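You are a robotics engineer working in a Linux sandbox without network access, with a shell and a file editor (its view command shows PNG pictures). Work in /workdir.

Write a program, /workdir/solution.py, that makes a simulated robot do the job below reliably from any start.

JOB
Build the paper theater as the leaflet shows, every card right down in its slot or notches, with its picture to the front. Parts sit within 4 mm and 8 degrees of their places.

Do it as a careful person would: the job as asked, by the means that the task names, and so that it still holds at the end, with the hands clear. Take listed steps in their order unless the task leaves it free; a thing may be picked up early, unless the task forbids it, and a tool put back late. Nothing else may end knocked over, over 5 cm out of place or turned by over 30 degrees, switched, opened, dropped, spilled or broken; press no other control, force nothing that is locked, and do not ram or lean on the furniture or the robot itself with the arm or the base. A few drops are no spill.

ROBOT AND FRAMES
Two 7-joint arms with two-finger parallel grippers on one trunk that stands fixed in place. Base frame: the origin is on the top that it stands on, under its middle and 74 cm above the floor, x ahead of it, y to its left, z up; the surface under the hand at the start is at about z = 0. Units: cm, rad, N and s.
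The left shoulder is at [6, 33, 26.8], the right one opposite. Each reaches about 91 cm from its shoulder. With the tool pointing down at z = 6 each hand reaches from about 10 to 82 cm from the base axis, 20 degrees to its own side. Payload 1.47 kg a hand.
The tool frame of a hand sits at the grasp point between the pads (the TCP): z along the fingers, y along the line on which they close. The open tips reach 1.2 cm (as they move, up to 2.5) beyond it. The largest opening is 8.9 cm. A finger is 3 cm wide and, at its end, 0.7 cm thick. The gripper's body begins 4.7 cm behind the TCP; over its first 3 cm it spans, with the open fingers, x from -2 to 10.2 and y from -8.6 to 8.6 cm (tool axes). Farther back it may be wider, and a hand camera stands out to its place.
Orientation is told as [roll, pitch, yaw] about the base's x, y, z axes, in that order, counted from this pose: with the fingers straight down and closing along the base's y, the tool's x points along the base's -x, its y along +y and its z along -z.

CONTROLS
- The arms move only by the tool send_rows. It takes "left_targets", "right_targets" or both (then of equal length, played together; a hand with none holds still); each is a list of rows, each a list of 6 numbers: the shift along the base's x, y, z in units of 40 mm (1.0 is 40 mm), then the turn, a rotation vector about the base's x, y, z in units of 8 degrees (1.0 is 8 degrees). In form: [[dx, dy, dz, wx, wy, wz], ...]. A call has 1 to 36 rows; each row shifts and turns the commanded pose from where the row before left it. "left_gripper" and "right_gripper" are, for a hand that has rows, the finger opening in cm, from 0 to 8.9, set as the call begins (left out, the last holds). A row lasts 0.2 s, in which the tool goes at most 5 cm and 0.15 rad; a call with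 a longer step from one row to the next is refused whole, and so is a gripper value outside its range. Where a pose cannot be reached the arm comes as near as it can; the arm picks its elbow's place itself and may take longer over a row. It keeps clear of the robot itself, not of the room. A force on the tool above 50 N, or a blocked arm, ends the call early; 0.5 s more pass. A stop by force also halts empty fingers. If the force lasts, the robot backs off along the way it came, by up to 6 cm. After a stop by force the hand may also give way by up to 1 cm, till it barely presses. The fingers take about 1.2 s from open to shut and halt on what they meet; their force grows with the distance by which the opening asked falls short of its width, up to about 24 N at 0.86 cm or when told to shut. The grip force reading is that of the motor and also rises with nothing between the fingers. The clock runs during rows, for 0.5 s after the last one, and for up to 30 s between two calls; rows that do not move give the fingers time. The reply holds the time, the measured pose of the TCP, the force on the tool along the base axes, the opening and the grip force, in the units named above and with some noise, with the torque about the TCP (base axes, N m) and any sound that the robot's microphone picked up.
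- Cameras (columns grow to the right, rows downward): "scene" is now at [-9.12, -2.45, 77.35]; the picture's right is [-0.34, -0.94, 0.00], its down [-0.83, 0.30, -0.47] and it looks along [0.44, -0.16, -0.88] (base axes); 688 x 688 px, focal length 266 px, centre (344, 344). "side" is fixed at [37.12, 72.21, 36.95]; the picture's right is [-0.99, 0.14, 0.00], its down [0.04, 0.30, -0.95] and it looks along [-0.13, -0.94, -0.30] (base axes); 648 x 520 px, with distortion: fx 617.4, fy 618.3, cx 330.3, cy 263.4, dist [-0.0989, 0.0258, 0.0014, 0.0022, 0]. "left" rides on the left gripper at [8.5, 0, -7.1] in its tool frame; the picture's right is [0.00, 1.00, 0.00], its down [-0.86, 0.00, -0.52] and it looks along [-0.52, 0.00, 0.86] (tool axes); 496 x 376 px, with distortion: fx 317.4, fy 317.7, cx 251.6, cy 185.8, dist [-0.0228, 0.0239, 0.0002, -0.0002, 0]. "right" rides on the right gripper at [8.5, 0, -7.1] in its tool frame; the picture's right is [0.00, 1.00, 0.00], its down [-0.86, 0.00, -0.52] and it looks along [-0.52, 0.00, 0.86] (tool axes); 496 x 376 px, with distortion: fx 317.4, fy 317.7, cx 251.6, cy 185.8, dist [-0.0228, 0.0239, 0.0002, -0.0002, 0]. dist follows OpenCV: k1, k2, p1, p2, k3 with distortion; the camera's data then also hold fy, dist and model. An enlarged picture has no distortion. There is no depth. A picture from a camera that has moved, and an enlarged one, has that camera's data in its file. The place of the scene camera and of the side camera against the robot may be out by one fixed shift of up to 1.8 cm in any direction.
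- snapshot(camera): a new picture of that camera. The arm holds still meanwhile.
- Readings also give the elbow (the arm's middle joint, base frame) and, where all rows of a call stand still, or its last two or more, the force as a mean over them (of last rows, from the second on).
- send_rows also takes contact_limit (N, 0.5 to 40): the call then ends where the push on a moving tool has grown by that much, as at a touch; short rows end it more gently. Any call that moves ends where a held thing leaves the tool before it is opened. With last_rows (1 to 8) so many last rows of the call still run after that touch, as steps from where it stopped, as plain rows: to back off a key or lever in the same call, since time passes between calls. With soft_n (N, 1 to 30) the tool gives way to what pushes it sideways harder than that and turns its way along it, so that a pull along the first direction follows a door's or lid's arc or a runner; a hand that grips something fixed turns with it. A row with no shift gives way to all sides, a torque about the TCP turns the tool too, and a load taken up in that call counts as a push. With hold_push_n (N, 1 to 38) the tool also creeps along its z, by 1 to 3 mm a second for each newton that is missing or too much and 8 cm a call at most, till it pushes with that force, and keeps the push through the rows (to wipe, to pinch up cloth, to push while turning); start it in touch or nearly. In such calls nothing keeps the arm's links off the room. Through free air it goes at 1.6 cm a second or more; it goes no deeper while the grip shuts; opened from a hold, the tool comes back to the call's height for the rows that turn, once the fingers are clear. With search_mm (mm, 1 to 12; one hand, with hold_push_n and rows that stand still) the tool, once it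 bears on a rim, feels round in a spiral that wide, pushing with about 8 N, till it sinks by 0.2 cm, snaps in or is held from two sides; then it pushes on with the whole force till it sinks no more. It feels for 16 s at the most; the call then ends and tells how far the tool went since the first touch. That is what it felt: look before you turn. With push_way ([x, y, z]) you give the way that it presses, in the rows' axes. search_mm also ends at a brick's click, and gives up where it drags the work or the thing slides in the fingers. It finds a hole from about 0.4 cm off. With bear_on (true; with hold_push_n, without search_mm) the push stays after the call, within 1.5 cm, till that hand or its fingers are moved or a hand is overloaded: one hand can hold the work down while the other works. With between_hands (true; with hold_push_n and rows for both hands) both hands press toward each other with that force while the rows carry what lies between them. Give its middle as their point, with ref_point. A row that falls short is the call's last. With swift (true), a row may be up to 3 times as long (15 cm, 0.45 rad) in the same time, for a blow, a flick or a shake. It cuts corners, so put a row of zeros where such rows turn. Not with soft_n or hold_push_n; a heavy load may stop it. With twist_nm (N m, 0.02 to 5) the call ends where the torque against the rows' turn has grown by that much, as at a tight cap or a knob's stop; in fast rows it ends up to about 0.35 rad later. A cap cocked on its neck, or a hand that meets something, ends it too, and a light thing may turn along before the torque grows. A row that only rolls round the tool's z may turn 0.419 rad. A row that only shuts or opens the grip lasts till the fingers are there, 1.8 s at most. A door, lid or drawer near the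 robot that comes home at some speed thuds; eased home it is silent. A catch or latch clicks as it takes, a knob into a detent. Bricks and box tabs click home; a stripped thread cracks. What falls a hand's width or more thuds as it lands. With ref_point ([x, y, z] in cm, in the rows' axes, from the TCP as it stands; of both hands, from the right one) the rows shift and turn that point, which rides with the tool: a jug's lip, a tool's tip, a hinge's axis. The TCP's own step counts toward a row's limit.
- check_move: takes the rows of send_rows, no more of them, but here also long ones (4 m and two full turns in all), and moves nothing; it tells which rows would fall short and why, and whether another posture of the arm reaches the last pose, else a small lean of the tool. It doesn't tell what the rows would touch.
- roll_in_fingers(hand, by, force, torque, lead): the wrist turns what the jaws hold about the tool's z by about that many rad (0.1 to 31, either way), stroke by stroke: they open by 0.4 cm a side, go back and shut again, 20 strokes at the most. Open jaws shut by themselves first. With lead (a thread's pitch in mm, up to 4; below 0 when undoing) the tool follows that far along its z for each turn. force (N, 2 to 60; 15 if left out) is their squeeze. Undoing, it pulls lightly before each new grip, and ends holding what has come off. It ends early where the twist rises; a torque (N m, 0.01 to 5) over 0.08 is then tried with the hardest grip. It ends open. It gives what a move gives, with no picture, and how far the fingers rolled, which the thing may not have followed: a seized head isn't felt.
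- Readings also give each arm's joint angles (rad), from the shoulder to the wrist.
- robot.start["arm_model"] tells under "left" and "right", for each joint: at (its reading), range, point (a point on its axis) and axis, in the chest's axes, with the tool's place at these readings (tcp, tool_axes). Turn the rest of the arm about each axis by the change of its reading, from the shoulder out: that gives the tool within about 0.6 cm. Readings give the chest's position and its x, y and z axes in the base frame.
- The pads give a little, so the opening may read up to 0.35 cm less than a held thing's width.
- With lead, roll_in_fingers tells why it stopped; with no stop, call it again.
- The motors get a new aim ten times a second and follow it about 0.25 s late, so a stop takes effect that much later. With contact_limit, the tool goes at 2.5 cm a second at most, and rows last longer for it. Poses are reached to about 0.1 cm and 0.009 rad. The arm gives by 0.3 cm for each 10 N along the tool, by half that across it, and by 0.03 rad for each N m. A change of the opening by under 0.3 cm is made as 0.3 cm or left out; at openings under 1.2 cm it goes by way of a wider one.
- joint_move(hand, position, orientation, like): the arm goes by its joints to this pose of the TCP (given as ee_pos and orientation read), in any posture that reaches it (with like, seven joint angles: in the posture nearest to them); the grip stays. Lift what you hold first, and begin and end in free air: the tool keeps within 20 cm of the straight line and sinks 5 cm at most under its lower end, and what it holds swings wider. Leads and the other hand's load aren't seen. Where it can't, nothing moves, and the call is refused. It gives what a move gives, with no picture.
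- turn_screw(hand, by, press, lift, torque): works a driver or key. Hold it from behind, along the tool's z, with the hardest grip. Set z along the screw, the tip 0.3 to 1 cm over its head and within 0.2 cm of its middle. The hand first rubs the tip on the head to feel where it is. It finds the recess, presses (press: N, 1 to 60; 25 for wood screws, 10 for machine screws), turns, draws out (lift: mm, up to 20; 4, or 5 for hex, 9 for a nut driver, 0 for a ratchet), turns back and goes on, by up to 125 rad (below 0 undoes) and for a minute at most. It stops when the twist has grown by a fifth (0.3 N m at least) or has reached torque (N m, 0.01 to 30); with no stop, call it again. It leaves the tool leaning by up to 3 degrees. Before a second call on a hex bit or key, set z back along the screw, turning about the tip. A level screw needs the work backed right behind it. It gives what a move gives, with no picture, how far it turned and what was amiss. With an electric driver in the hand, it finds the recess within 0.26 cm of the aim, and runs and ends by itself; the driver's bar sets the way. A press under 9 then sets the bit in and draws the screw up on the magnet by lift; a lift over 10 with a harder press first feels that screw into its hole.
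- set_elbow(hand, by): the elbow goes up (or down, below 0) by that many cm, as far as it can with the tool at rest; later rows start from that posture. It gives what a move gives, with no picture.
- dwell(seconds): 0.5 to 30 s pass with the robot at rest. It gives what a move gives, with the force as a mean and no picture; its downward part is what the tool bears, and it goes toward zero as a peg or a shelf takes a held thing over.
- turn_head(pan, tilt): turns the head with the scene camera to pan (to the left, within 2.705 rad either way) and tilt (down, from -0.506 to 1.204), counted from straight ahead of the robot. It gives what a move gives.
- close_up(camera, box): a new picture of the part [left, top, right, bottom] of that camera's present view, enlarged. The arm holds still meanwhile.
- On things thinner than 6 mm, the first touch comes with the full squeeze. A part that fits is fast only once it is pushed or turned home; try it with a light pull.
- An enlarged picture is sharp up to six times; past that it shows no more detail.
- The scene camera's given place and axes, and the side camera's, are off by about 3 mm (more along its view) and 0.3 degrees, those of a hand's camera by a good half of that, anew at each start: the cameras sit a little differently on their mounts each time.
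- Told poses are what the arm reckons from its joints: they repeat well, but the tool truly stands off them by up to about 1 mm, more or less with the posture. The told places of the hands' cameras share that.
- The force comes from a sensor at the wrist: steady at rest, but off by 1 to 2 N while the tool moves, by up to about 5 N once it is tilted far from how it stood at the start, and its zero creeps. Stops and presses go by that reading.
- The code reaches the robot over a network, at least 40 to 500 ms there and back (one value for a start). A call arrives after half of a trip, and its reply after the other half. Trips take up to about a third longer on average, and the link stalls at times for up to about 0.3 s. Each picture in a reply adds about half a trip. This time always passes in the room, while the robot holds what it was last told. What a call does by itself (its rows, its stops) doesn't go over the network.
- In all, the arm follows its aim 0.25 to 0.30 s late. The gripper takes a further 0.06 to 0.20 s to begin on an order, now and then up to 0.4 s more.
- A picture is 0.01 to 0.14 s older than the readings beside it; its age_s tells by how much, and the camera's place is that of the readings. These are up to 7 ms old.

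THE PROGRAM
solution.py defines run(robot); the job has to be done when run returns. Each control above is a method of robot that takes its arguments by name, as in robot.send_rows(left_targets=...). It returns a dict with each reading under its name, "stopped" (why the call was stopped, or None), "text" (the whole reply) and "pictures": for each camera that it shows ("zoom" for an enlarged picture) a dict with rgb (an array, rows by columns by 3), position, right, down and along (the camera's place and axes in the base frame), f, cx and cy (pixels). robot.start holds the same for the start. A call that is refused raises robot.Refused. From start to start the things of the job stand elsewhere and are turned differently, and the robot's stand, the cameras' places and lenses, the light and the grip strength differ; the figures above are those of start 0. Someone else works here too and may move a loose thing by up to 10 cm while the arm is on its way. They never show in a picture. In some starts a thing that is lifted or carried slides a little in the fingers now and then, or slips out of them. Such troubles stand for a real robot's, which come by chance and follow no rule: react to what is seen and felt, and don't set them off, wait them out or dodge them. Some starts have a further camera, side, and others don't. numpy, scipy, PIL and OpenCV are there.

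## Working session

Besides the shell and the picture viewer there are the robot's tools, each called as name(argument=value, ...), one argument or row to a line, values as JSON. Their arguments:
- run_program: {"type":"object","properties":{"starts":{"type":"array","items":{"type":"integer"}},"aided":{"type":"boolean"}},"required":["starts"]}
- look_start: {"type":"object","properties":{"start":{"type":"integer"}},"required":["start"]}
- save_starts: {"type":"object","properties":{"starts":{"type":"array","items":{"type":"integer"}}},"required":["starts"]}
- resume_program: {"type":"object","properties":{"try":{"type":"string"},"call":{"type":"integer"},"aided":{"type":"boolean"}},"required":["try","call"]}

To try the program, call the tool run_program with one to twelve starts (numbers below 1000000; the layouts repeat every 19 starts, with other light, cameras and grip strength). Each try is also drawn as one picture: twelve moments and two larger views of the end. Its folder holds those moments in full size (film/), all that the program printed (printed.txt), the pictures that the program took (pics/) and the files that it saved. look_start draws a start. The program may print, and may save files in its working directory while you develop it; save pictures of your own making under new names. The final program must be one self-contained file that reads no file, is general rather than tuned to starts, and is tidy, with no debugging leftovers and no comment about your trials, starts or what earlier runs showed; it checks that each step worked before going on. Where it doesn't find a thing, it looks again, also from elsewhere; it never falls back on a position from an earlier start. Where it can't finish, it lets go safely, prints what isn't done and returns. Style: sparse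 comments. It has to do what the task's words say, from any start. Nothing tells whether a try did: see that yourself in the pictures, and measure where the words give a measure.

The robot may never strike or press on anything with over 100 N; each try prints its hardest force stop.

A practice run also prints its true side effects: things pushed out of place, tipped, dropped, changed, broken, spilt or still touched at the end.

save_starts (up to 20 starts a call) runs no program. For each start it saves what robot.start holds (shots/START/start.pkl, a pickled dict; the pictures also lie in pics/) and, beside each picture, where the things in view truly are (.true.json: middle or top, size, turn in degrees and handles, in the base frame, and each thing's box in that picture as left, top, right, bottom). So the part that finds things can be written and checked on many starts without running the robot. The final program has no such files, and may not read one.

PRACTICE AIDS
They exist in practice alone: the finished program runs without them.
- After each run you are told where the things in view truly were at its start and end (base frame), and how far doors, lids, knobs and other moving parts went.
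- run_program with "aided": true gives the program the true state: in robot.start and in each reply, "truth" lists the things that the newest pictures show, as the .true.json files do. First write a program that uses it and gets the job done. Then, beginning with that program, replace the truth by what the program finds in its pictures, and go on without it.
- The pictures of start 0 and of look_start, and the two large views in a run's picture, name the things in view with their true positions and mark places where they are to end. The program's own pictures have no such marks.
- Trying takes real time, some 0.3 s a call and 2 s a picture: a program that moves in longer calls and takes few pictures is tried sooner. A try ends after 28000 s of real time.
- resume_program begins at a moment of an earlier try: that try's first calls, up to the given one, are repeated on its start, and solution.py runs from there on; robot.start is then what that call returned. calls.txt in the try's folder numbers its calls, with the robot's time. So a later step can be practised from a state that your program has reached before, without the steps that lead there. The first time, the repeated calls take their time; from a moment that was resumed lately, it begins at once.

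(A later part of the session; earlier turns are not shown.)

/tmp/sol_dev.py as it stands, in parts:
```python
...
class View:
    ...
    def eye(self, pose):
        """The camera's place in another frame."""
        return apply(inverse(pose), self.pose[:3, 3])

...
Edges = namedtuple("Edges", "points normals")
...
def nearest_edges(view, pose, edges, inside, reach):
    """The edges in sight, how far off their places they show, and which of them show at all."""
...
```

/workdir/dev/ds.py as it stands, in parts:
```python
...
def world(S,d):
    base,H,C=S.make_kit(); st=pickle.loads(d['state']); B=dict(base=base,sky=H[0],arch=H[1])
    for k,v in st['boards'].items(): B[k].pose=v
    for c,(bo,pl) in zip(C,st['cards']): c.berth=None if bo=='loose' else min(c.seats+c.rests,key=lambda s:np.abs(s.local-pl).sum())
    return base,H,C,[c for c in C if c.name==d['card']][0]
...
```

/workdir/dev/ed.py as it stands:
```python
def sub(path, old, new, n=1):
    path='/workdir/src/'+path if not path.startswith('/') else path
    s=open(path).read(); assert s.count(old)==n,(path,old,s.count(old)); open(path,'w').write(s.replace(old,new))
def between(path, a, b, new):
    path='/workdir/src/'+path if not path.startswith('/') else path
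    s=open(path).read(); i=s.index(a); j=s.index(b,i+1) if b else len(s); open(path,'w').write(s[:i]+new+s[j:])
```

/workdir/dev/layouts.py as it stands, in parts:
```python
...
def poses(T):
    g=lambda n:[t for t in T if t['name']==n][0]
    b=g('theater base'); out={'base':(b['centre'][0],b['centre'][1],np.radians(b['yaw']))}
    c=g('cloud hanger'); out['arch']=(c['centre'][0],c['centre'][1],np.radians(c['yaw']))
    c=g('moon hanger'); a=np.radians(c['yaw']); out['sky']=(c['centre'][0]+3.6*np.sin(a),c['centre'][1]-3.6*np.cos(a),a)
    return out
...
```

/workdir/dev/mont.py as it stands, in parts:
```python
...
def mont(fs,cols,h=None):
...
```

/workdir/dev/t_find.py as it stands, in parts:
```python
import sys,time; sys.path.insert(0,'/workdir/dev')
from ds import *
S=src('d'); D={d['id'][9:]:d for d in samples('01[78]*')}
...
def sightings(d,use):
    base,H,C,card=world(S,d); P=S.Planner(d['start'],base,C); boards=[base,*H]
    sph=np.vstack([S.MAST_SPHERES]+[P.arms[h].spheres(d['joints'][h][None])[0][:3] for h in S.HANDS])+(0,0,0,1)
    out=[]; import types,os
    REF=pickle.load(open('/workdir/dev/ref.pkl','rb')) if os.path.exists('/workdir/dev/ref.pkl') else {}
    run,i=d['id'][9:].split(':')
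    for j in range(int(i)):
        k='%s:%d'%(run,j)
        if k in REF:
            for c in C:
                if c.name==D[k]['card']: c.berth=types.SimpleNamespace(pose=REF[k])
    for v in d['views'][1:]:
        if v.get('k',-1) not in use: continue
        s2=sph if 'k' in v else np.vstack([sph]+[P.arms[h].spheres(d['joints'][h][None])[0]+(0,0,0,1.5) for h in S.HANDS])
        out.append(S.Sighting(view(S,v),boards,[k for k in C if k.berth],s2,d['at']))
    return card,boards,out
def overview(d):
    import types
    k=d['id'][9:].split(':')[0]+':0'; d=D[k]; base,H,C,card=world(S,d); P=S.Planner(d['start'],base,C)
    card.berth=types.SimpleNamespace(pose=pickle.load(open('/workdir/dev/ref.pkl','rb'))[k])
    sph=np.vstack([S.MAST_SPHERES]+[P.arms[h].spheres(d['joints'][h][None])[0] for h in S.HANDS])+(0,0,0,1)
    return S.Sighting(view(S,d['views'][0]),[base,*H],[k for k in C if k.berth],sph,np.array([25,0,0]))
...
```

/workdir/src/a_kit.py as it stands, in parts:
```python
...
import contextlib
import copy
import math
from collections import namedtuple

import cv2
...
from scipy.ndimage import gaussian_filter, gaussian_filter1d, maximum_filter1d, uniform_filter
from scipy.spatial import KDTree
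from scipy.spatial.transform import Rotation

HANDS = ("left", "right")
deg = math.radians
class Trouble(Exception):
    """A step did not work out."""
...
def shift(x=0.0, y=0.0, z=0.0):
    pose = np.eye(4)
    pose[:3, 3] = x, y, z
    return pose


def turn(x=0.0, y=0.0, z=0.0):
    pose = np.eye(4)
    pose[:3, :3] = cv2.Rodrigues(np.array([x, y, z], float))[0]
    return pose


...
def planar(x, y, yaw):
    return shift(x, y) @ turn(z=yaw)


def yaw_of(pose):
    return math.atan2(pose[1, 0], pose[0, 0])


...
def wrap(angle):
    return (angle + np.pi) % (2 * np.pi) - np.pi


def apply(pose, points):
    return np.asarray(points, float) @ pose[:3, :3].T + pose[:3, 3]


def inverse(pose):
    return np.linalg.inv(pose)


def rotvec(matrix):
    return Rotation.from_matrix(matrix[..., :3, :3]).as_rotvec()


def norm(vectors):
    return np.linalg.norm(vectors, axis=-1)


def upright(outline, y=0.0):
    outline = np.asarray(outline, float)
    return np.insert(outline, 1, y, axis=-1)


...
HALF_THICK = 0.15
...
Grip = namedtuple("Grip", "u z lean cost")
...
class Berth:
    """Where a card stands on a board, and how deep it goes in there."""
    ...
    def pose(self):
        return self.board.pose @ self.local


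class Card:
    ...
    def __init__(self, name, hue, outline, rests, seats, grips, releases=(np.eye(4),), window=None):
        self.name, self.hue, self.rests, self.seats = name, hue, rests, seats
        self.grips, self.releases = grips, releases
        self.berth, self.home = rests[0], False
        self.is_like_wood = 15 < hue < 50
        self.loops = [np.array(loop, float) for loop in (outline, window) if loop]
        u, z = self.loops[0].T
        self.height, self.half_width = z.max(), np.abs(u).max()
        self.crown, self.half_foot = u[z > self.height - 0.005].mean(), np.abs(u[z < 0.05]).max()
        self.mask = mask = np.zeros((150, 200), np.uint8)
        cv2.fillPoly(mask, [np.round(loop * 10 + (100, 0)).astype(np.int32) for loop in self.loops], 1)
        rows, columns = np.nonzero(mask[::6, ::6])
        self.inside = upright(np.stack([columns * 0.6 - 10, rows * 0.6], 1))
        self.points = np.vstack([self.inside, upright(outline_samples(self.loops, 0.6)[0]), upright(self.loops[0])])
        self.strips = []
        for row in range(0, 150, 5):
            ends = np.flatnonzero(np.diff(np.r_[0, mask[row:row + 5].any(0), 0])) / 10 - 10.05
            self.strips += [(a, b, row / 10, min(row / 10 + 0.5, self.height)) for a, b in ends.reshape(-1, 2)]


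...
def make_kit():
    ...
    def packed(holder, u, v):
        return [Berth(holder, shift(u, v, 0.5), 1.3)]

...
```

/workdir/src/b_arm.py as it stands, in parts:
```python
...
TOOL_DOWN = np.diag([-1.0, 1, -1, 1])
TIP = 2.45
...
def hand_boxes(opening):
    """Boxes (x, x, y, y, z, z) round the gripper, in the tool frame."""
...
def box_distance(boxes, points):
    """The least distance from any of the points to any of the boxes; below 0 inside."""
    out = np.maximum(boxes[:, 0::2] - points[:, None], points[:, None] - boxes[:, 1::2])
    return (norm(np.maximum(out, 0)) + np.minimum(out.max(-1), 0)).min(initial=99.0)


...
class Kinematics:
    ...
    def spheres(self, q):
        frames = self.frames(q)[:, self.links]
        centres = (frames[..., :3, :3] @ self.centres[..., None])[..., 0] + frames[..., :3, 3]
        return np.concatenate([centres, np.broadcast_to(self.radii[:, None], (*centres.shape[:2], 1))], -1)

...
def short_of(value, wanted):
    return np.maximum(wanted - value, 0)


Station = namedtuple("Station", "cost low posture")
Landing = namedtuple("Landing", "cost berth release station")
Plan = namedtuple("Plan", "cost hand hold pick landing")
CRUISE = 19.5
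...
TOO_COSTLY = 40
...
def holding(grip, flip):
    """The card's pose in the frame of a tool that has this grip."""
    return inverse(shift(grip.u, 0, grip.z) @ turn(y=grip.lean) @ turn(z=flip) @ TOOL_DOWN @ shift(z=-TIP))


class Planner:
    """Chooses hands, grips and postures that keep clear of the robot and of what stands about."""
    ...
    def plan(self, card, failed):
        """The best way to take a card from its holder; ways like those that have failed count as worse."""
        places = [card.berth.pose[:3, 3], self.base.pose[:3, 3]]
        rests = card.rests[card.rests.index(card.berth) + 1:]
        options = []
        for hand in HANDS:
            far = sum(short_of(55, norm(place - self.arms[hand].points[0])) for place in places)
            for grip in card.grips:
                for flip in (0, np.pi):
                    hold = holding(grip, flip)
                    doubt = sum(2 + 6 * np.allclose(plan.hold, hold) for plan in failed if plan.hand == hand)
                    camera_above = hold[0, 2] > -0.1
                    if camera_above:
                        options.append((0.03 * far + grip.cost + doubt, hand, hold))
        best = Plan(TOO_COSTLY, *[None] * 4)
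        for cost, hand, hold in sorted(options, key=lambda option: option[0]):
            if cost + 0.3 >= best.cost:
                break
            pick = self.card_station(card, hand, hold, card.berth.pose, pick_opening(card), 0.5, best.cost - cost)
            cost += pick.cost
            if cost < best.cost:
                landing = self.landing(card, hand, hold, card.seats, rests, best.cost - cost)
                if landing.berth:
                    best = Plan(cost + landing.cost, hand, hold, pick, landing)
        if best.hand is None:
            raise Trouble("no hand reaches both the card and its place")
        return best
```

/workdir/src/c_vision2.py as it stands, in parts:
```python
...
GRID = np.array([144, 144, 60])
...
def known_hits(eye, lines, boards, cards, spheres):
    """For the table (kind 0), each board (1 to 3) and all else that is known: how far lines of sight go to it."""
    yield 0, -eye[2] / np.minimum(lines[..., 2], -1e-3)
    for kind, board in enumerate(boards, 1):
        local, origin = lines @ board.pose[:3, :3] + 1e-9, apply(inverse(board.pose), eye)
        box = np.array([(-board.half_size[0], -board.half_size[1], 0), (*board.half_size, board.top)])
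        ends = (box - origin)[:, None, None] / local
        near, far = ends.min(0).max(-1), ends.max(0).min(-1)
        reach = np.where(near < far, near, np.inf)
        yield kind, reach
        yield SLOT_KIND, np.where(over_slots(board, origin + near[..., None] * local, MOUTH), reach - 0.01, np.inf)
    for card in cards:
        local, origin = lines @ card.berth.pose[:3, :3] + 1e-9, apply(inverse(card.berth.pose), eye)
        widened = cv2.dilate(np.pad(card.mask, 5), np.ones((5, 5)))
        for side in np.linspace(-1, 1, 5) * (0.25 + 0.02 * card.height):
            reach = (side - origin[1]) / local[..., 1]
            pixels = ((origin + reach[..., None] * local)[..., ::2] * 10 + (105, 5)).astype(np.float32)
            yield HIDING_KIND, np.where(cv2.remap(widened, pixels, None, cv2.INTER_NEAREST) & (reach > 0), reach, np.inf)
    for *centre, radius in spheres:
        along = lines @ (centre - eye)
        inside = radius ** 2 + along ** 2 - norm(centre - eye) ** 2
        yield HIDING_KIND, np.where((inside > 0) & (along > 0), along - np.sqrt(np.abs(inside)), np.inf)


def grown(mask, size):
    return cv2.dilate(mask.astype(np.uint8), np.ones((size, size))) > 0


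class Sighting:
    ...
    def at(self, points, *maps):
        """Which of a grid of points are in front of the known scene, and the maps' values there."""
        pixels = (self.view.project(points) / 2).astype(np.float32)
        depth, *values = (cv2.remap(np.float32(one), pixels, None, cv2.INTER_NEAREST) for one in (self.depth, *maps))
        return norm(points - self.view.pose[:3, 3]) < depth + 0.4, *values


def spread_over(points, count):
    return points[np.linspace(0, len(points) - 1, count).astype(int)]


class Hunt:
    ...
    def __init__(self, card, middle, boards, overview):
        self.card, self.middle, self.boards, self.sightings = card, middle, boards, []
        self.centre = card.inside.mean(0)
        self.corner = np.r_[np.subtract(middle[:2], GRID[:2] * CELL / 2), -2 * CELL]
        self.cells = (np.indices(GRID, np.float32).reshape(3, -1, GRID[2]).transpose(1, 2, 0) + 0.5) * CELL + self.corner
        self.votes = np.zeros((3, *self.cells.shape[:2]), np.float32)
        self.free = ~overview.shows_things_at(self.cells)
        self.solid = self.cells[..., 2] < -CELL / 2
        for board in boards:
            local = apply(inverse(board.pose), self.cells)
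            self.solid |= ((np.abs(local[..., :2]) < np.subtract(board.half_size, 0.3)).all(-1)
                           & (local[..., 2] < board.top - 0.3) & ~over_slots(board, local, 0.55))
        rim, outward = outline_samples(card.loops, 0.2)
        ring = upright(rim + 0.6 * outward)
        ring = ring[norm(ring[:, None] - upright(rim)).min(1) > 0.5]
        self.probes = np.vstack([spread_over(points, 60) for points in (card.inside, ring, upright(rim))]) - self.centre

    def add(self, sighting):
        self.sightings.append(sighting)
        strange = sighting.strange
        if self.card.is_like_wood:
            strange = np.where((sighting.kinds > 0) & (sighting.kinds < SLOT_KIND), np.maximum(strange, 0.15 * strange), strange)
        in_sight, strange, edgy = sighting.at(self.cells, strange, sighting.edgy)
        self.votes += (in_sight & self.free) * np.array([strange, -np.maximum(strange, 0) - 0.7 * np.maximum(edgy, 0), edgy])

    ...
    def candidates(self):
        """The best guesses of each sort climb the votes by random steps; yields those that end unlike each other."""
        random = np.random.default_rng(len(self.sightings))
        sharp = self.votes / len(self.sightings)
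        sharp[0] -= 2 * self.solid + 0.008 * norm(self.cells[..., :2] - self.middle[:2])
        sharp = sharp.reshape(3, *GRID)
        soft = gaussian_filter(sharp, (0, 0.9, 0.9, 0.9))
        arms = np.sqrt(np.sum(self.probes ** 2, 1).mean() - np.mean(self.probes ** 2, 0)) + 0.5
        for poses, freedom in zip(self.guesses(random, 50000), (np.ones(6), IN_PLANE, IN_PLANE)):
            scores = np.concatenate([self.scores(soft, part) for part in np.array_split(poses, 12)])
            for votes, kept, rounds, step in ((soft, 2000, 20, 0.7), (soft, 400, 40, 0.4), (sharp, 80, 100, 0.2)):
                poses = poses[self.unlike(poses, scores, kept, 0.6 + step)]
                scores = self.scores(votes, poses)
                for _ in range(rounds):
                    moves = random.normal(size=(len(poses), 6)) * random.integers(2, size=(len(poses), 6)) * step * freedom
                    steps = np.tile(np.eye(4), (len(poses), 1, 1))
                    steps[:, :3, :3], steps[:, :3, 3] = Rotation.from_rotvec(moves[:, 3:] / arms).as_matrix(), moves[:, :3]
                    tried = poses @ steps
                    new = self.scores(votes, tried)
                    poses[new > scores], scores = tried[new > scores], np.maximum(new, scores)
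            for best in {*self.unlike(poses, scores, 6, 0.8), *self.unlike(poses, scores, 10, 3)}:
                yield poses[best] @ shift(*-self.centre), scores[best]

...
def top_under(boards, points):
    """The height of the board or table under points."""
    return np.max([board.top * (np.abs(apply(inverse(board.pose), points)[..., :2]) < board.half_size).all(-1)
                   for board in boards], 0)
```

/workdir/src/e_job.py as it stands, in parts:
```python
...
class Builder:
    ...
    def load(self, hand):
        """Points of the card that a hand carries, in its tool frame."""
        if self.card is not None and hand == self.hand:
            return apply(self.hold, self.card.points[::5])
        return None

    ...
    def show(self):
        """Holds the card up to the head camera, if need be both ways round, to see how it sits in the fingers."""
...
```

```bash
cd /workdir && cat > src/c_vision3.py <<'E'


# ---------------------------------------------------------------- getting hold of a fallen card

MAP_CELL = 0.25
MAP = np.stack(np.meshgrid(np.arange(-30, 74, MAP_CELL), np.arange(-76, 76, MAP_CELL), 0, indexing="ij"), -1)[:, :, 0]
FEET = ((0, 0, 5.7), (6, 33, 7.7), (6, -33, 7.7))
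HEADINGS = 24
AWKWARD = 16

Grasp = namedtuple("Grasp", "cost plan tool opening")
Slide = namedtuple("Slide", "cost hand station tools opening motion")


def table_edge(overview):
    """How far forward the table's front edge lies."""
    x, y = np.arange(3, -28, -0.1), np.r_[-20:-11, 12:21]
    strange = overview.at(np.stack(np.broadcast_arrays(x[None], y[:, None], 0), -1), overview.strange)[1]
    rough = x[np.argmax(np.median(strange, axis=0) > 0)]
    edges = Edges(np.stack(np.broadcast_arrays(rough, y, 0), 1), np.tile([1.0, 0, 0], (len(y), 1)))
    _, off, shows = nearest_edges(overview.view, np.eye(4), edges, None, 0.7)
    return rough + np.median(off[shows]) if shows.any() else -np.inf


def map_cells(points):
    cells = np.rint((points[..., :2] - MAP[0, 0, :2]) / MAP_CELL).astype(int)
    return tuple(np.clip(cells[..., axis], 0, MAP.shape[axis] - 1) for axis in (0, 1))


def distance_to(mask):
    return cv2.distanceTransform((~mask).astype(np.uint8), cv2.DIST_L2, 5) * MAP_CELL


@functools.cache
def hand_points(opening, step):
    """Points all over the gripper's surface."""
    points = []
    for box in hand_boxes(opening) + np.tile([-0.08, 0.08], 3):
        axes = [np.linspace(a, b, 2 + int((b - a) / step)) for a, b in box.reshape(3, 2)]
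        grid = np.stack(np.meshgrid(*axes), -1).reshape(-1, 3)
        points.append(grid[((grid == box[0::2]) | (grid == box[1::2])).any(1)])
    return np.vstack(points)


class Terrain:
    """How high things stand on the table: the known ones, and whatever else the sightings show."""

    def __init__(self, boards, cards, sightings, fallen=np.zeros((0, 3))):
        self.boards, self.edge = boards, table_edge(sightings[0])
        bare, covered, under_card = np.zeros((3, *MAP.shape[:2]), bool)
        for sighting in sightings:
            in_sight, strange = sighting.at(MAP, sighting.strange)
            bare |= in_sight & (strange < -0.5)
            covered |= in_sight & (strange > 0.5)
        under_card[map_cells(fallen)] = True
        to_feet = np.min([norm(MAP[..., :2] - (x, y)) - radius for x, y, radius in FEET], 0)
        things = covered & ~bare & ~grown(under_card, 13) & (to_feet > 1) & (MAP[..., 0] > self.edge + 0.8)
        things = grown(~grown(~things, 5), 5)
        tops = np.zeros(things.shape, np.float32)
        for card in cards:
            points = apply(card.berth.pose, card.fine)
            np.maximum.at(tops, map_cells(points), points[:, 2] + 0.1)
        self.heights = np.max([top_under(boards, MAP), cv2.dilate(tops, np.ones((3, 3))), 3.0 * (to_feet < 0),
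                               things * np.minimum(10 + 1.2 * distance_to(~things), 27)], 0).astype(np.float32)
        self.heights[MAP[..., 0] < self.edge] = -70
        self.highest = cv2.dilate(self.heights, cv2.getStructuringElement(cv2.MORPH_ELLIPSE, (37, 37)))

    def under(self, points):
        return self.heights[map_cells(points)]

    def around(self, points):
        return self.highest[map_cells(points)]

    def clearance(self, tools, opening, step=0.6):
        """How high the gripper is above all things, for each of its poses."""
        tools = np.asarray(tools)
        points = hand_points(opening, step) @ tools[..., :3, :3].swapaxes(-1, -2) + tools[..., None, :3, 3]
        return (points[..., 2] - self.under(points)).min(-1)


@functools.cache
def all_grips(card):
    """The usual grips, and others all round the outline that give the pads enough to hold."""
    grips, flat = list(card.grips), card.fine[:, ::2]
    for lean in np.radians(np.arange(-165, 181, 15)):
        axes = np.array([(math.cos(lean), -math.sin(lean)), (-math.sin(lean), -math.cos(lean))])
        across, along = axes @ flat.T
        for aside in np.linspace(across.min() + 0.7, across.max() - 0.7, 2 * int(np.ptp(across) / 2.4) + 1):
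            beneath = along[np.abs(across - aside) < 1.4]
            for depth in (2.1, 1.6, 1.2):
                tip = beneath.min() + depth
                area, (u, z) = 0.04 * (beneath < tip).sum(), (aside, tip) @ axes
                leverage = abs(aside - axes[0] @ card.centre[::2])
                if area > 1.2:
                    grips.append(Grip(u, z, lean, 1.5 + 2 * min(abs(lean), 1.5) + 0.25 * leverage
                                      + 0.8 * short_of(area, 4) + 1.5 * short_of(depth, 2)))
    body = hand_boxes(1)[14:]
    return [grip for grip in grips
            if max(box_distance(body, apply(holding(grip, flip), card.points)) for flip in (0, np.pi)) > 0.3]


def cheapest_ways(costs, start, turn_length):
    """From a start in a grid of costs by heading, x and y: the cost of getting to each node, and the node before."""
    nodes = np.arange(costs.size).reshape(costs.shape)
    links = []
    for step in ((1, 0, 0), (0, 1, 0), (0, 0, 1), (0, 1, 1), (0, 1, -1)):
        weights = (costs + np.roll(costs, step, (0, 1, 2))) / 2 * (turn_length if step[0] else math.hypot(*step))
        usable = np.isfinite(weights)
        links.append((weights[usable], nodes[usable], np.roll(nodes, step, (0, 1, 2))[usable]))
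    weights, heads, tails = map(np.concatenate, zip(*links))
    graph = csr_matrix((weights, (heads, tails)), (costs.size,) * 2)
    totals, before = dijkstra(graph, directed=False, indices=nodes[start], return_predecessors=True)
    return totals.reshape(costs.shape), before


class Salvage:
    """Plans for a card that lies at some pose: to take it by its faces, or to slide it to the table's edge for that."""

    def __init__(self, planner, card, pose, terrain, failed):
        self.planner, self.card, self.pose, self.terrain, self.failed = planner, card, pose, terrain, failed
        self.centre = apply(pose, card.centre)
        self.landing = functools.cache(self.best_landing)

    def best_landing(self, hand, grip, flip):
        hold = holding(grip, flip)
        if abs(grip.lean) > deg(80) or hold[0, 2] < -0.1:
            return Landing(AWKWARD, None, None, None)
        return self.planner.landing(self.card, hand, hold, self.card.seats, self.card.rests, AWKWARD)

    def hand_cost(self, hand):
        return 0.06 * norm(self.centre - self.planner.arms[hand].points[0])

    def doubt(self, hand, tool):
        """What speaks against a tool pose because ones like it have failed."""
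        return sum(6 * (norm((tool - other)[:3, 3]) < 2.5 and norm(rotvec(inverse(other) @ tool)) < 0.4)
                   + (hand == its_hand) for its_hand, other in self.failed)

    def approach(self, hand, tool, card_pose, opening):
        """The station for moving the open fingers over a card's edge; its cost tells of any crowding."""
        points = apply(card_pose, self.card.points)
        local = apply(inverse(tool), points)
        back = tool @ shift(z=local[np.abs(local[:, 0]) < 2, 2].min() - TIP - 1.2)
        way = [tool, (tool + back) / 2] + [shift(z=up) @ back for up in (0, 2, 5, 9, 14)]
        gap = self.terrain.clearance(way, opening).min()
        if gap < 0 or min(box_distance(hand_boxes(opening), apply(inverse(pose), points)) for pose in way) < 0.35:
            return Station(99, back, None)
        station = self.planner.station(hand, back, max(CRUISE + 5 - back[2, 3], 5), self.terrain, [tool])
        return station._replace(cost=station.cost + 8 * short_of(gap, 0.3))

    def grasp(self):
        """The best way to take the card as it lies; one that leads to no berth is awkward."""
        options = []
        for grip in all_grips(self.card):
            for flip in (0, np.pi):
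                hold = holding(grip, flip)
                cost = grip.cost + AWKWARD * (abs(grip.lean) > deg(80) or hold[0, 2] < -0.1)
                for pitch, opening in ((0, 1.7), (20, 1.9), (-20, 1.9), (40, 2.2), (-40, 2.2)):
                    tool = self.pose @ inverse(hold) @ shift(z=TIP - 0.6) @ turn(x=deg(pitch)) @ shift(z=0.6 - TIP)
                    if tool[2, 2] < 0.3 and self.terrain.clearance(tool, opening, 20) > 0:
                        options += [(cost + (pitch / 16) ** 2 + self.hand_cost(hand) + self.doubt(hand, tool),
                                     hand, grip, flip, tool, opening) for hand in HANDS]
        best = Grasp(TOO_COSTLY, None, None, None)
        for cost, hand, grip, flip, tool, opening in sorted(options, key=lambda option: option[0])[:600]:
            if cost + 1 >= best.cost:
                break
            pick = self.approach(hand, tool, self.pose, opening)
            if cost + pick.cost < best.cost:
                landing = self.landing(hand, grip, flip)
                cost += pick.cost + (landing.cost if cost < AWKWARD or landing.berth else 0)
                plan = Plan(cost, hand, holding(grip, flip), pick, landing)
                best = min(best, Grasp(cost, plan, tool, opening), key=by_cost)
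        return best

    def edge_goals(self, hand):
        """Poses of the card, part way over the table's edge, at which a level hand takes it well; y is left open."""
        goals, leans = [], set()
        for grip in sorted(all_grips(self.card), key=by_cost):
            for flip in (0, np.pi):
                hold = holding(grip, flip)
                face_up = hold[1, 1] * self.pose[2, 1]
                tool = (shift(self.terrain.edge - 0.55, 0, HALF_THICK) @ turn(y=np.pi / 2)
                        @ turn(z=math.copysign(np.pi / 2, face_up)) @ shift(z=-TIP))
                firm = apply(tool @ hold, self.card.centre)[0] > self.terrain.edge + 0.8
                if firm and len(goals) < 4 and grip.lean not in leans and self.landing(hand, grip, flip).berth:
                    leans.add(grip.lean)
                    goals.append((grip.cost + self.landing(hand, grip, flip).cost, tool, tool @ hold))
        return goals

    def sliding_costs(self, nodes):
        """What it costs to have the card at nodes of the map, by its heading, and how much of it is on obstacles."""
        terrain, rim = self.terrain, apply(self.pose, self.card.points)
        blocked = terrain.heights > 0.3
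        for board in terrain.boards:
            if rim[:, 2].min() > board.top - 0.3 and top_under([board], self.centre):
                blocked &= (top_under([board], MAP) == 0) | (terrain.heights > board.top + 0.3)
        nearness = short_of(distance_to(blocked), 1.6) ** 2 + 3 * blocked
        overlaps = np.zeros((2, HEADINGS, *blocked[nodes].shape))
        for k in range(HEADINGS):
            footprint = np.zeros((101, 101), np.float32)
            flat = apply(turn(z=2 * np.pi * k / HEADINGS) @ shift(*-self.centre) @ self.pose, self.card.fine)
            footprint[tuple(np.rint(flat[:, :2].T / MAP_CELL).astype(int) + 50)] = MAP_CELL ** 2
            overlaps[:, k] = [cv2.filter2D(np.float32(field), -1, footprint)[nodes] for field in (blocked, nearness)]
        inside = MAP[nodes][..., 0] - terrain.edge
        costs = (1 + np.maximum(overlaps[1], 0) + 0.3 * short_of(distance_to(terrain.heights > 6)[nodes], 8)
                 + 2 * short_of(inside, 4) + np.where(inside > 0.2, 0, np.inf))
        costs[:, [0, -1]] = costs[:, :, [0, -1]] = np.inf
        return costs, overlaps[0]

    def way_to_edge(self):
        """Motions that take the card, about a cm at a time, along the best way to the table's edge."""
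        cell = map_cells(self.centre)
        nodes = tuple(slice(index % 4, None, 4) for index in cell)
        start, places = (0, cell[0] // 4, cell[1] // 4), MAP[nodes][..., :2]
        costs, overlap = self.sliding_costs(nodes)
        costs[overlap > 0.3 + overlap[start] * (norm(places - self.centre[:2]) < 9)] = np.inf
        totals, before = cheapest_ways(costs, start, 2 * np.pi / HEADINGS * (2 + self.card.half_width / 3))
        ends = []
        for hand in HANDS:
            for cost, tool, goal in self.edge_goals(hand):
                x, y, _ = apply(goal, self.card.centre)
                heading = wrap(yaw_of(goal) - yaw_of(self.pose))
                k, row = round(heading * HEADINGS / 2 / np.pi) % HEADINGS, np.abs(places[:, 0, 0] - x - 0.3).argmin()
                for column in np.flatnonzero(np.isfinite(totals[k, row]) & (places[0, :, 1] * self.planner.arms[hand].side > 0)):
                    along = shift(y=places[0, column, 1] - y)
                    ends.append((totals[k, row, column] + 8 * cost, hand, along @ tool, along @ goal, heading, (k, row, column)))
        for _, hand, tool, goal, heading, node in sorted(ends, key=lambda end: end[0])[:60]:
            if self.approach(hand, tool, goal, 1.7).cost + self.doubt(hand, tool) < 6:
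                way, index = [(heading, *apply(goal, self.card.centre)[:2])], np.ravel_multi_index(node, costs.shape)
                while (index := before[index]) >= 0:
                    k, row, column = np.unravel_index(index, costs.shape)
                    way.append((2 * np.pi * k / HEADINGS, *places[row, column]))
                way = np.array(way[:max(len(way) - 1, 1)] + [(0, *self.centre[:2])])[::-1]
                way[:, 0] = np.unwrap(way[:, 0])
                way[1:-1] = gaussian_filter1d(way, 1.5, axis=0, mode="nearest")[1:-1]
                return np.array([planar(x, y, yaw) @ shift(*-self.centre[:2]) for yaw, x, y in way])
        return None

    def presses(self):
        """Ways for both fingertips to bear on the card: their cost, the tool's pose, its opening and the two spots."""
        card = self.card
        firm = cv2.erode(np.pad(card.mask, 50), np.ones((6, 6)))
        for opening, angle in itertools.product((0, 2.5, 6), np.radians(np.arange(0, 360, 30))):
            apart = (opening / 2 + 0.36) * np.array([math.cos(angle), 0, math.sin(angle)])
            pairs = card.inside[:, None] + [apart, -apart]
            columns, rows = np.rint(pairs[..., ::2] * 10 + (150, 50)).astype(int).T
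            spots = apply(self.pose, pairs[firm[rows, columns].all(0)]) + (0, 0, HALF_THICK)
            hollow = (spots[..., 2] - self.terrain.under(spots)).max(1) - 2 * HALF_THICK
            costs = 0.3 * norm(spots.mean(1) - self.centre) + 3 * short_of(-hollow, -0.15) + 3 / (1 + opening)
            usable = np.flatnonzero((hollow < 1.3) & (np.ptp(spots[..., 2], axis=1) < 0.2))
            for k in {*spread_over(usable, 7), usable[costs[usable].argmin()]} if len(usable) else ():
                x, y, _ = spots[k, 0] - spots[k, 1]
                for lean in np.radians([0, 25, -25]):
                    tool = (shift(*spots[k].mean(0)) @ turn(z=math.atan2(y, x) - np.pi / 2) @ turn(y=lean)
                            @ shift(-1.3 * np.sign(lean)) @ TOOL_DOWN @ shift(z=-TIP))
                    yield costs[k] + 6 * abs(lean), tool, opening, spots[k]

    def slide(self):
        """The best press for sliding the card some way; the last bit, to the very edge, is a slide of its own."""
        motions = self.way_to_edge() if abs(self.pose[2, 1]) > 0.75 else None
        if motions is None:
            return None
        if len(motions) > 9:
            motions = motions[:-4]
        if abs(self.pose[2, 1]) < 0.997:
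            clear = [self.terrain.under(apply(motion @ self.pose, self.card.points)).max() < 0.3 for motion in motions]
            motions = motions[:np.argmax(clear + [True]) + 4]
        options = []
        for cost, tool, opening, spots in self.presses():
            levels = self.terrain.under(spots @ motions[:, :3, :3].swapaxes(1, 2) + motions[:, None, :3, 3] - (0.3, 0, 0))
            going = (np.abs(levels - levels[0]).max(1) < 0.2) & (self.terrain.clearance(motions @ shift(z=0.5) @ tool, opening, 1.6) > 0)
            reach = np.argmin(np.r_[going, False])
            for count in {reach, reach // 2, reach // 4} - {0, 1}:
                left_out = 12 * (1 - count / len(motions)) + 8 / count
                options += [(cost + left_out + self.hand_cost(hand) + self.doubt(hand, tool), hand, motions[:count], tool, opening)
                            for hand in HANDS]
        best = Slide(TOO_COSTLY, *[None] * 5)
        for cost, hand, motions, tool, opening in sorted(options, key=lambda option: option[0])[:200]:
            if cost + 1 >= best.cost:
                break
            tools = motions @ tool
            if self.terrain.clearance(shift(z=0.5) @ tools, opening).min() > 0:
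                station = self.planner.station(hand, tool, CRUISE + 3 - tool[2, 3], self.terrain, tools[::-3][::-1])
                best = min(best, Slide(cost + station.cost, hand, station, tools, opening, motions[-1]), key=by_cost)
        return best if best.hand else None


def laying_station(planner, terrain, card, hand, hold):
    """The station for setting a held card down aslant where the table is bare, so that it comes to lie flat."""
    room = distance_to((terrain.heights > 0.3) | (terrain.heights < 0))
    points, options = apply(hold, card.points), []
    for yaw, tilt in itertools.product(np.radians(np.arange(0, 360, 30)), (deg(45), -deg(45))):
        tool = turn(z=yaw) @ turn(x=tilt) @ TOOL_DOWN
        lowest = apply(tool, np.vstack([points, hand_points(3, 20)]))[:, 2].min()
        tool = shift(*-apply(tool @ hold, card.centre)[:2], 0.5 - lowest) @ tool
        lying = apply(tool, points * (1, 1, 1.4) - (0, 0, 0.4 * points[:, 2].max()))
        for x, y in itertools.product(range(4, 25, 4), range(-24, 25, 4)):
            crowding = short_of(room[map_cells(lying + (x, y, 0))].min(), 4)
            options.append((crowding ** 2 + 0.1 * math.hypot(x - 8, y - 16 * planner.arms[hand].side), shift(x, y) @ tool))
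    best = Station(TOO_COSTLY, None, None)
    for cost, tool in sorted(options, key=lambda option: option[0]):
        if cost + 1 >= best.cost:
            break
        away = tool @ shift(z=-7)
        if terrain.clearance([tool, away, shift(z=4) @ tool], 3).min() > 0:
            station = planner.station(hand, tool, CRUISE, terrain, [away])
            best = min(best, station._replace(cost=cost + station.cost), key=by_cost)
    if best.posture is None:
        raise Trouble("there is no room to lay the card down")
    return best
E
python3 - <<'E'
import sys; sys.path.insert(0,'/workdir/dev')
from ed import *
f='a_kit.py'
sub(f,"import copy\n","import copy\nimport functools\nimport itertools\n")
sub(f,"from scipy.spatial import KDTree\n","from scipy.sparse import csr_matrix\nfrom scipy.sparse.csgraph import dijkstra\nfrom scipy.spatial import KDTree\n")
between(f,"        rows, columns = np.nonzero(mask[::6","        self.points = ","""        self.inside, self.fine = (upright(np.argwhere(mask[::step, ::step].T) * step / 10 - (10, 0)) for step in (6, 2))
        self.centre = self.fine.mean(0)
""")
sub(f,"        return [Berth(holder, shift(u, v, 0.5), 1.3)]","        return [Berth(holder, shift(u, v, 0.5) @ turn(z=yaw), 1.3) for yaw in (0, np.pi)]")
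sub('b_arm.py',"rests = card.rests[card.rests.index(card.berth) + 1:]","rests = [rest for rest in card.rests[::2] if rest.board is not card.berth.board]")
f='c_vision2.py'
sub(f,"""    for *centre, radius in spheres:
""","""    for *centre, radius in spheres[norm(spheres[:, :3] - eye) > spheres[:, 3] + 3]:
""")
sub(f,"        self.centre = card.inside.mean(0)\n","        self.centre = card.centre\n")
sub(f,"""        sharp = sharp.reshape(3, *GRID)
""","""        sharp = np.pad(sharp.reshape(3, *GRID)[:, 1:-1, 1:-1, :-1], ((0, 0), (1, 1), (1, 1), (0, 1)), constant_values=-0.3)
""")
E
cat > dev/t_salv.py <<'E'
import sys; KEYS=sys.argv[1:]; sys.argv=['','x']; sys.path.insert(0,'/workdir/dev')
from t_find import *
REF={**pickle.load(open('/workdir/dev/ref.pkl','rb'))}; ims=[]
for key in KEYS or keys:
    d=D[key]; base,H,C,card=world(S,d); P=S.Planner(d['start'],base,C); _,boards,sg=sightings(d,(-1,0,1)); pose=REF[key]; t=time.time()
    T=S.Terrain(boards,[c for c in C if c.berth],[overview(d)]+sg,S.apply(pose,card.fine)); sv=S.Salvage(P,card,pose,T,[]); t1=time.time()
    g=sv.grasp(); t2=time.time(); txt='-'
    if g.plan:
        h=S.inverse(g.plan.hold); pit=np.degrees(np.arcsin((S.inverse(pose)@g.tool)[1,2]))
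        txt='%s c%.1f lean %.0f tip(%.1f %.1f) pitch %.0f -> %s'%(g.plan.hand,g.cost,np.degrees(np.arctan2(-h[0,2],-h[2,2])),*S.apply(h,(0,0,S.TIP))[::2],pit,g.plan.landing.berth and g.plan.landing.berth.board.name[:7])
    s=sv.slide() if not(g.plan and g.plan.landing.berth) else None
    print(key,card.name[:7],'edge %.2f'%T.edge,txt,'| slide',s and '%s c%.1f n%d o%.1f lean %.0f'%(s.hand,s.cost,len(s.tools),s.opening,np.degrees(np.arccos(-s.tools[0][2,2]))),'t %.1f %.1f %.1f'%(t1-t,t2-t1,time.time()-t2),flush=True)
    if not(g.plan and g.plan.landing.berth):
        im=np.clip(60+T.heights*12,0,255).astype(np.uint8)[...,None].repeat(3,2); m=sv.way_to_edge() if abs(pose[2,1])>0.75 else None
        pl=lambda p,c: cv2.polylines(im,[np.array(S.map_cells(S.apply(p,S.upright(card.loops[0])))[::-1]).T.astype(np.int32).copy()],True,c,1)
        for M in (m[::-4] if m is not None else []): pl(M@pose,(0,200,255))
        pl(pose,(0,0,255))
        if s: pl(s.motion@pose,(0,255,0))
        im=im[30:370,70:540][::-1,::-1].copy(); cv2.putText(im,key,(2,14),0,0.5,(0,0,255)); ims.append(im)
pickle.dump(ims,open('/tmp/ims%d.pkl'%(len(KEYS)%2),'wb'))
E
export OMP_NUM_THREADS=1 OPENBLAS_NUM_THREADS=1; (python3 dev/t_salv.py 3:0 3:2 21:0 21:5 24:1 27:1 27:3 27:4 27:6 27:7 20:0 > /tmp/o0 2>&1 & python3 dev/t_salv.py 28:0 28:1 28:3 29:0 29:1 29:3 29:6 31:0 31:2 31:3 > /tmp/o1 2>&1; wait); cat /tmp/o0 /tmp/o1; python3 - <<'E'
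import sys; sys.path.insert(0,'/workdir/dev')
from ds import *
cv2.imwrite('/tmp/m.png',mont(pickle.load(open('/tmp/ims1.pkl','rb'))+pickle.load(open('/tmp/ims0.pkl','rb')),4))
E
```

```text
3:0 toadsto edge -5.24 - | slide left c14.7 n26 o0.0 lean 25 t 0.6 0.2 3.2
3:2 moon ha edge -5.24 right c12.0 lean -75 tip(-8.3 6.5) pitch -20 -> theater | slide None t 0.5 3.1 0.0
21:0 hedgeho edge -5.35 - | slide right c11.8 n11 o2.5 lean 0 t 0.5 0.2 4.1
21:5 cloud h edge -5.35 - | slide right c9.4 n24 o0.0 lean 0 t 0.6 0.5 3.0
24:1 pine tr edge -5.12 right c22.7 lean -120 tip(-0.3 2.8) pitch 0 -> None | slide None t 0.5 1.9 0.0
27:1 hedgeho edge -5.06 - | slide right c15.7 n4 o2.5 lean 0 t 0.5 0.2 1.6
27:3 fence edge -5.06 right c2.3 lean 0 tip(0.0 1.9) pitch -0 -> theater | slide None t 0.5 0.5 0.0
27:4 left ra edge -5.06 - | slide None t 0.5 0.4 1.5
27:6 moon ha edge -5.06 right c4.6 lean 0 tip(5.0 4.9) pitch 0 -> theater | slide None t 0.6 0.6 0.0
27:7 cloud h edge -5.06 left c17.7 lean 60 tip(8.2 4.5) pitch -40 -> theater | slide None t 0.6 2.1 0.0
20:0 cottage edge -5.18 left c22.5 lean -75 tip(-1.3 2.9) pitch 0 -> None | slide None t 0.6 1.4 0.0
28:0 hill edge -5.06 - | slide left c6.8 n7 o6.0 lean 0 t 0.6 0.7 2.1
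28:1 pine tr edge -5.06 - | slide left c6.1 n29 o2.5 lean 0 t 0.6 0.2 7.0
28:3 hedgeho edge -5.06 - | slide left c15.5 n6 o2.5 lean 0 t 0.5 0.2 1.9
29:0 cottage edge -5.30 - | slide right c7.1 n18 o2.5 lean 0 t 0.6 0.3 8.4
29:1 hedgeho edge -5.30 right c18.6 lean -60 tip(-2.5 2.8) pitch 40 -> None | slide right c13.3 n38 o0.0 lean 0 t 0.5 1.7 2.1
29:3 fence edge -5.30 right c2.8 lean 0 tip(0.0 1.9) pitch 0 -> theater | slide None t 0.5 0.5 0.0
29:6 cloud h edge -5.30 left c2.6 lean 0 tip(0.0 2.1) pitch 0 -> theater | slide None t 0.6 0.6 0.0
31:0 night s edge -10.22 left c20.8 lean 75 tip(8.2 0.8) pitch 40 -> None | slide left c9.2 n10 o6.0 lean 0 t 0.6 1.6 3.2
31:2 stage a edge -10.22 left c8.0 lean -0 tip(8.7 11.9) pitch 0 -> theater | slide None t 0.5 5.8 0.0
31:3 left ra edge -10.22 - | slide left c8.0 n4 o6.0 lean 0 t 0.6 0.4 1.8
```

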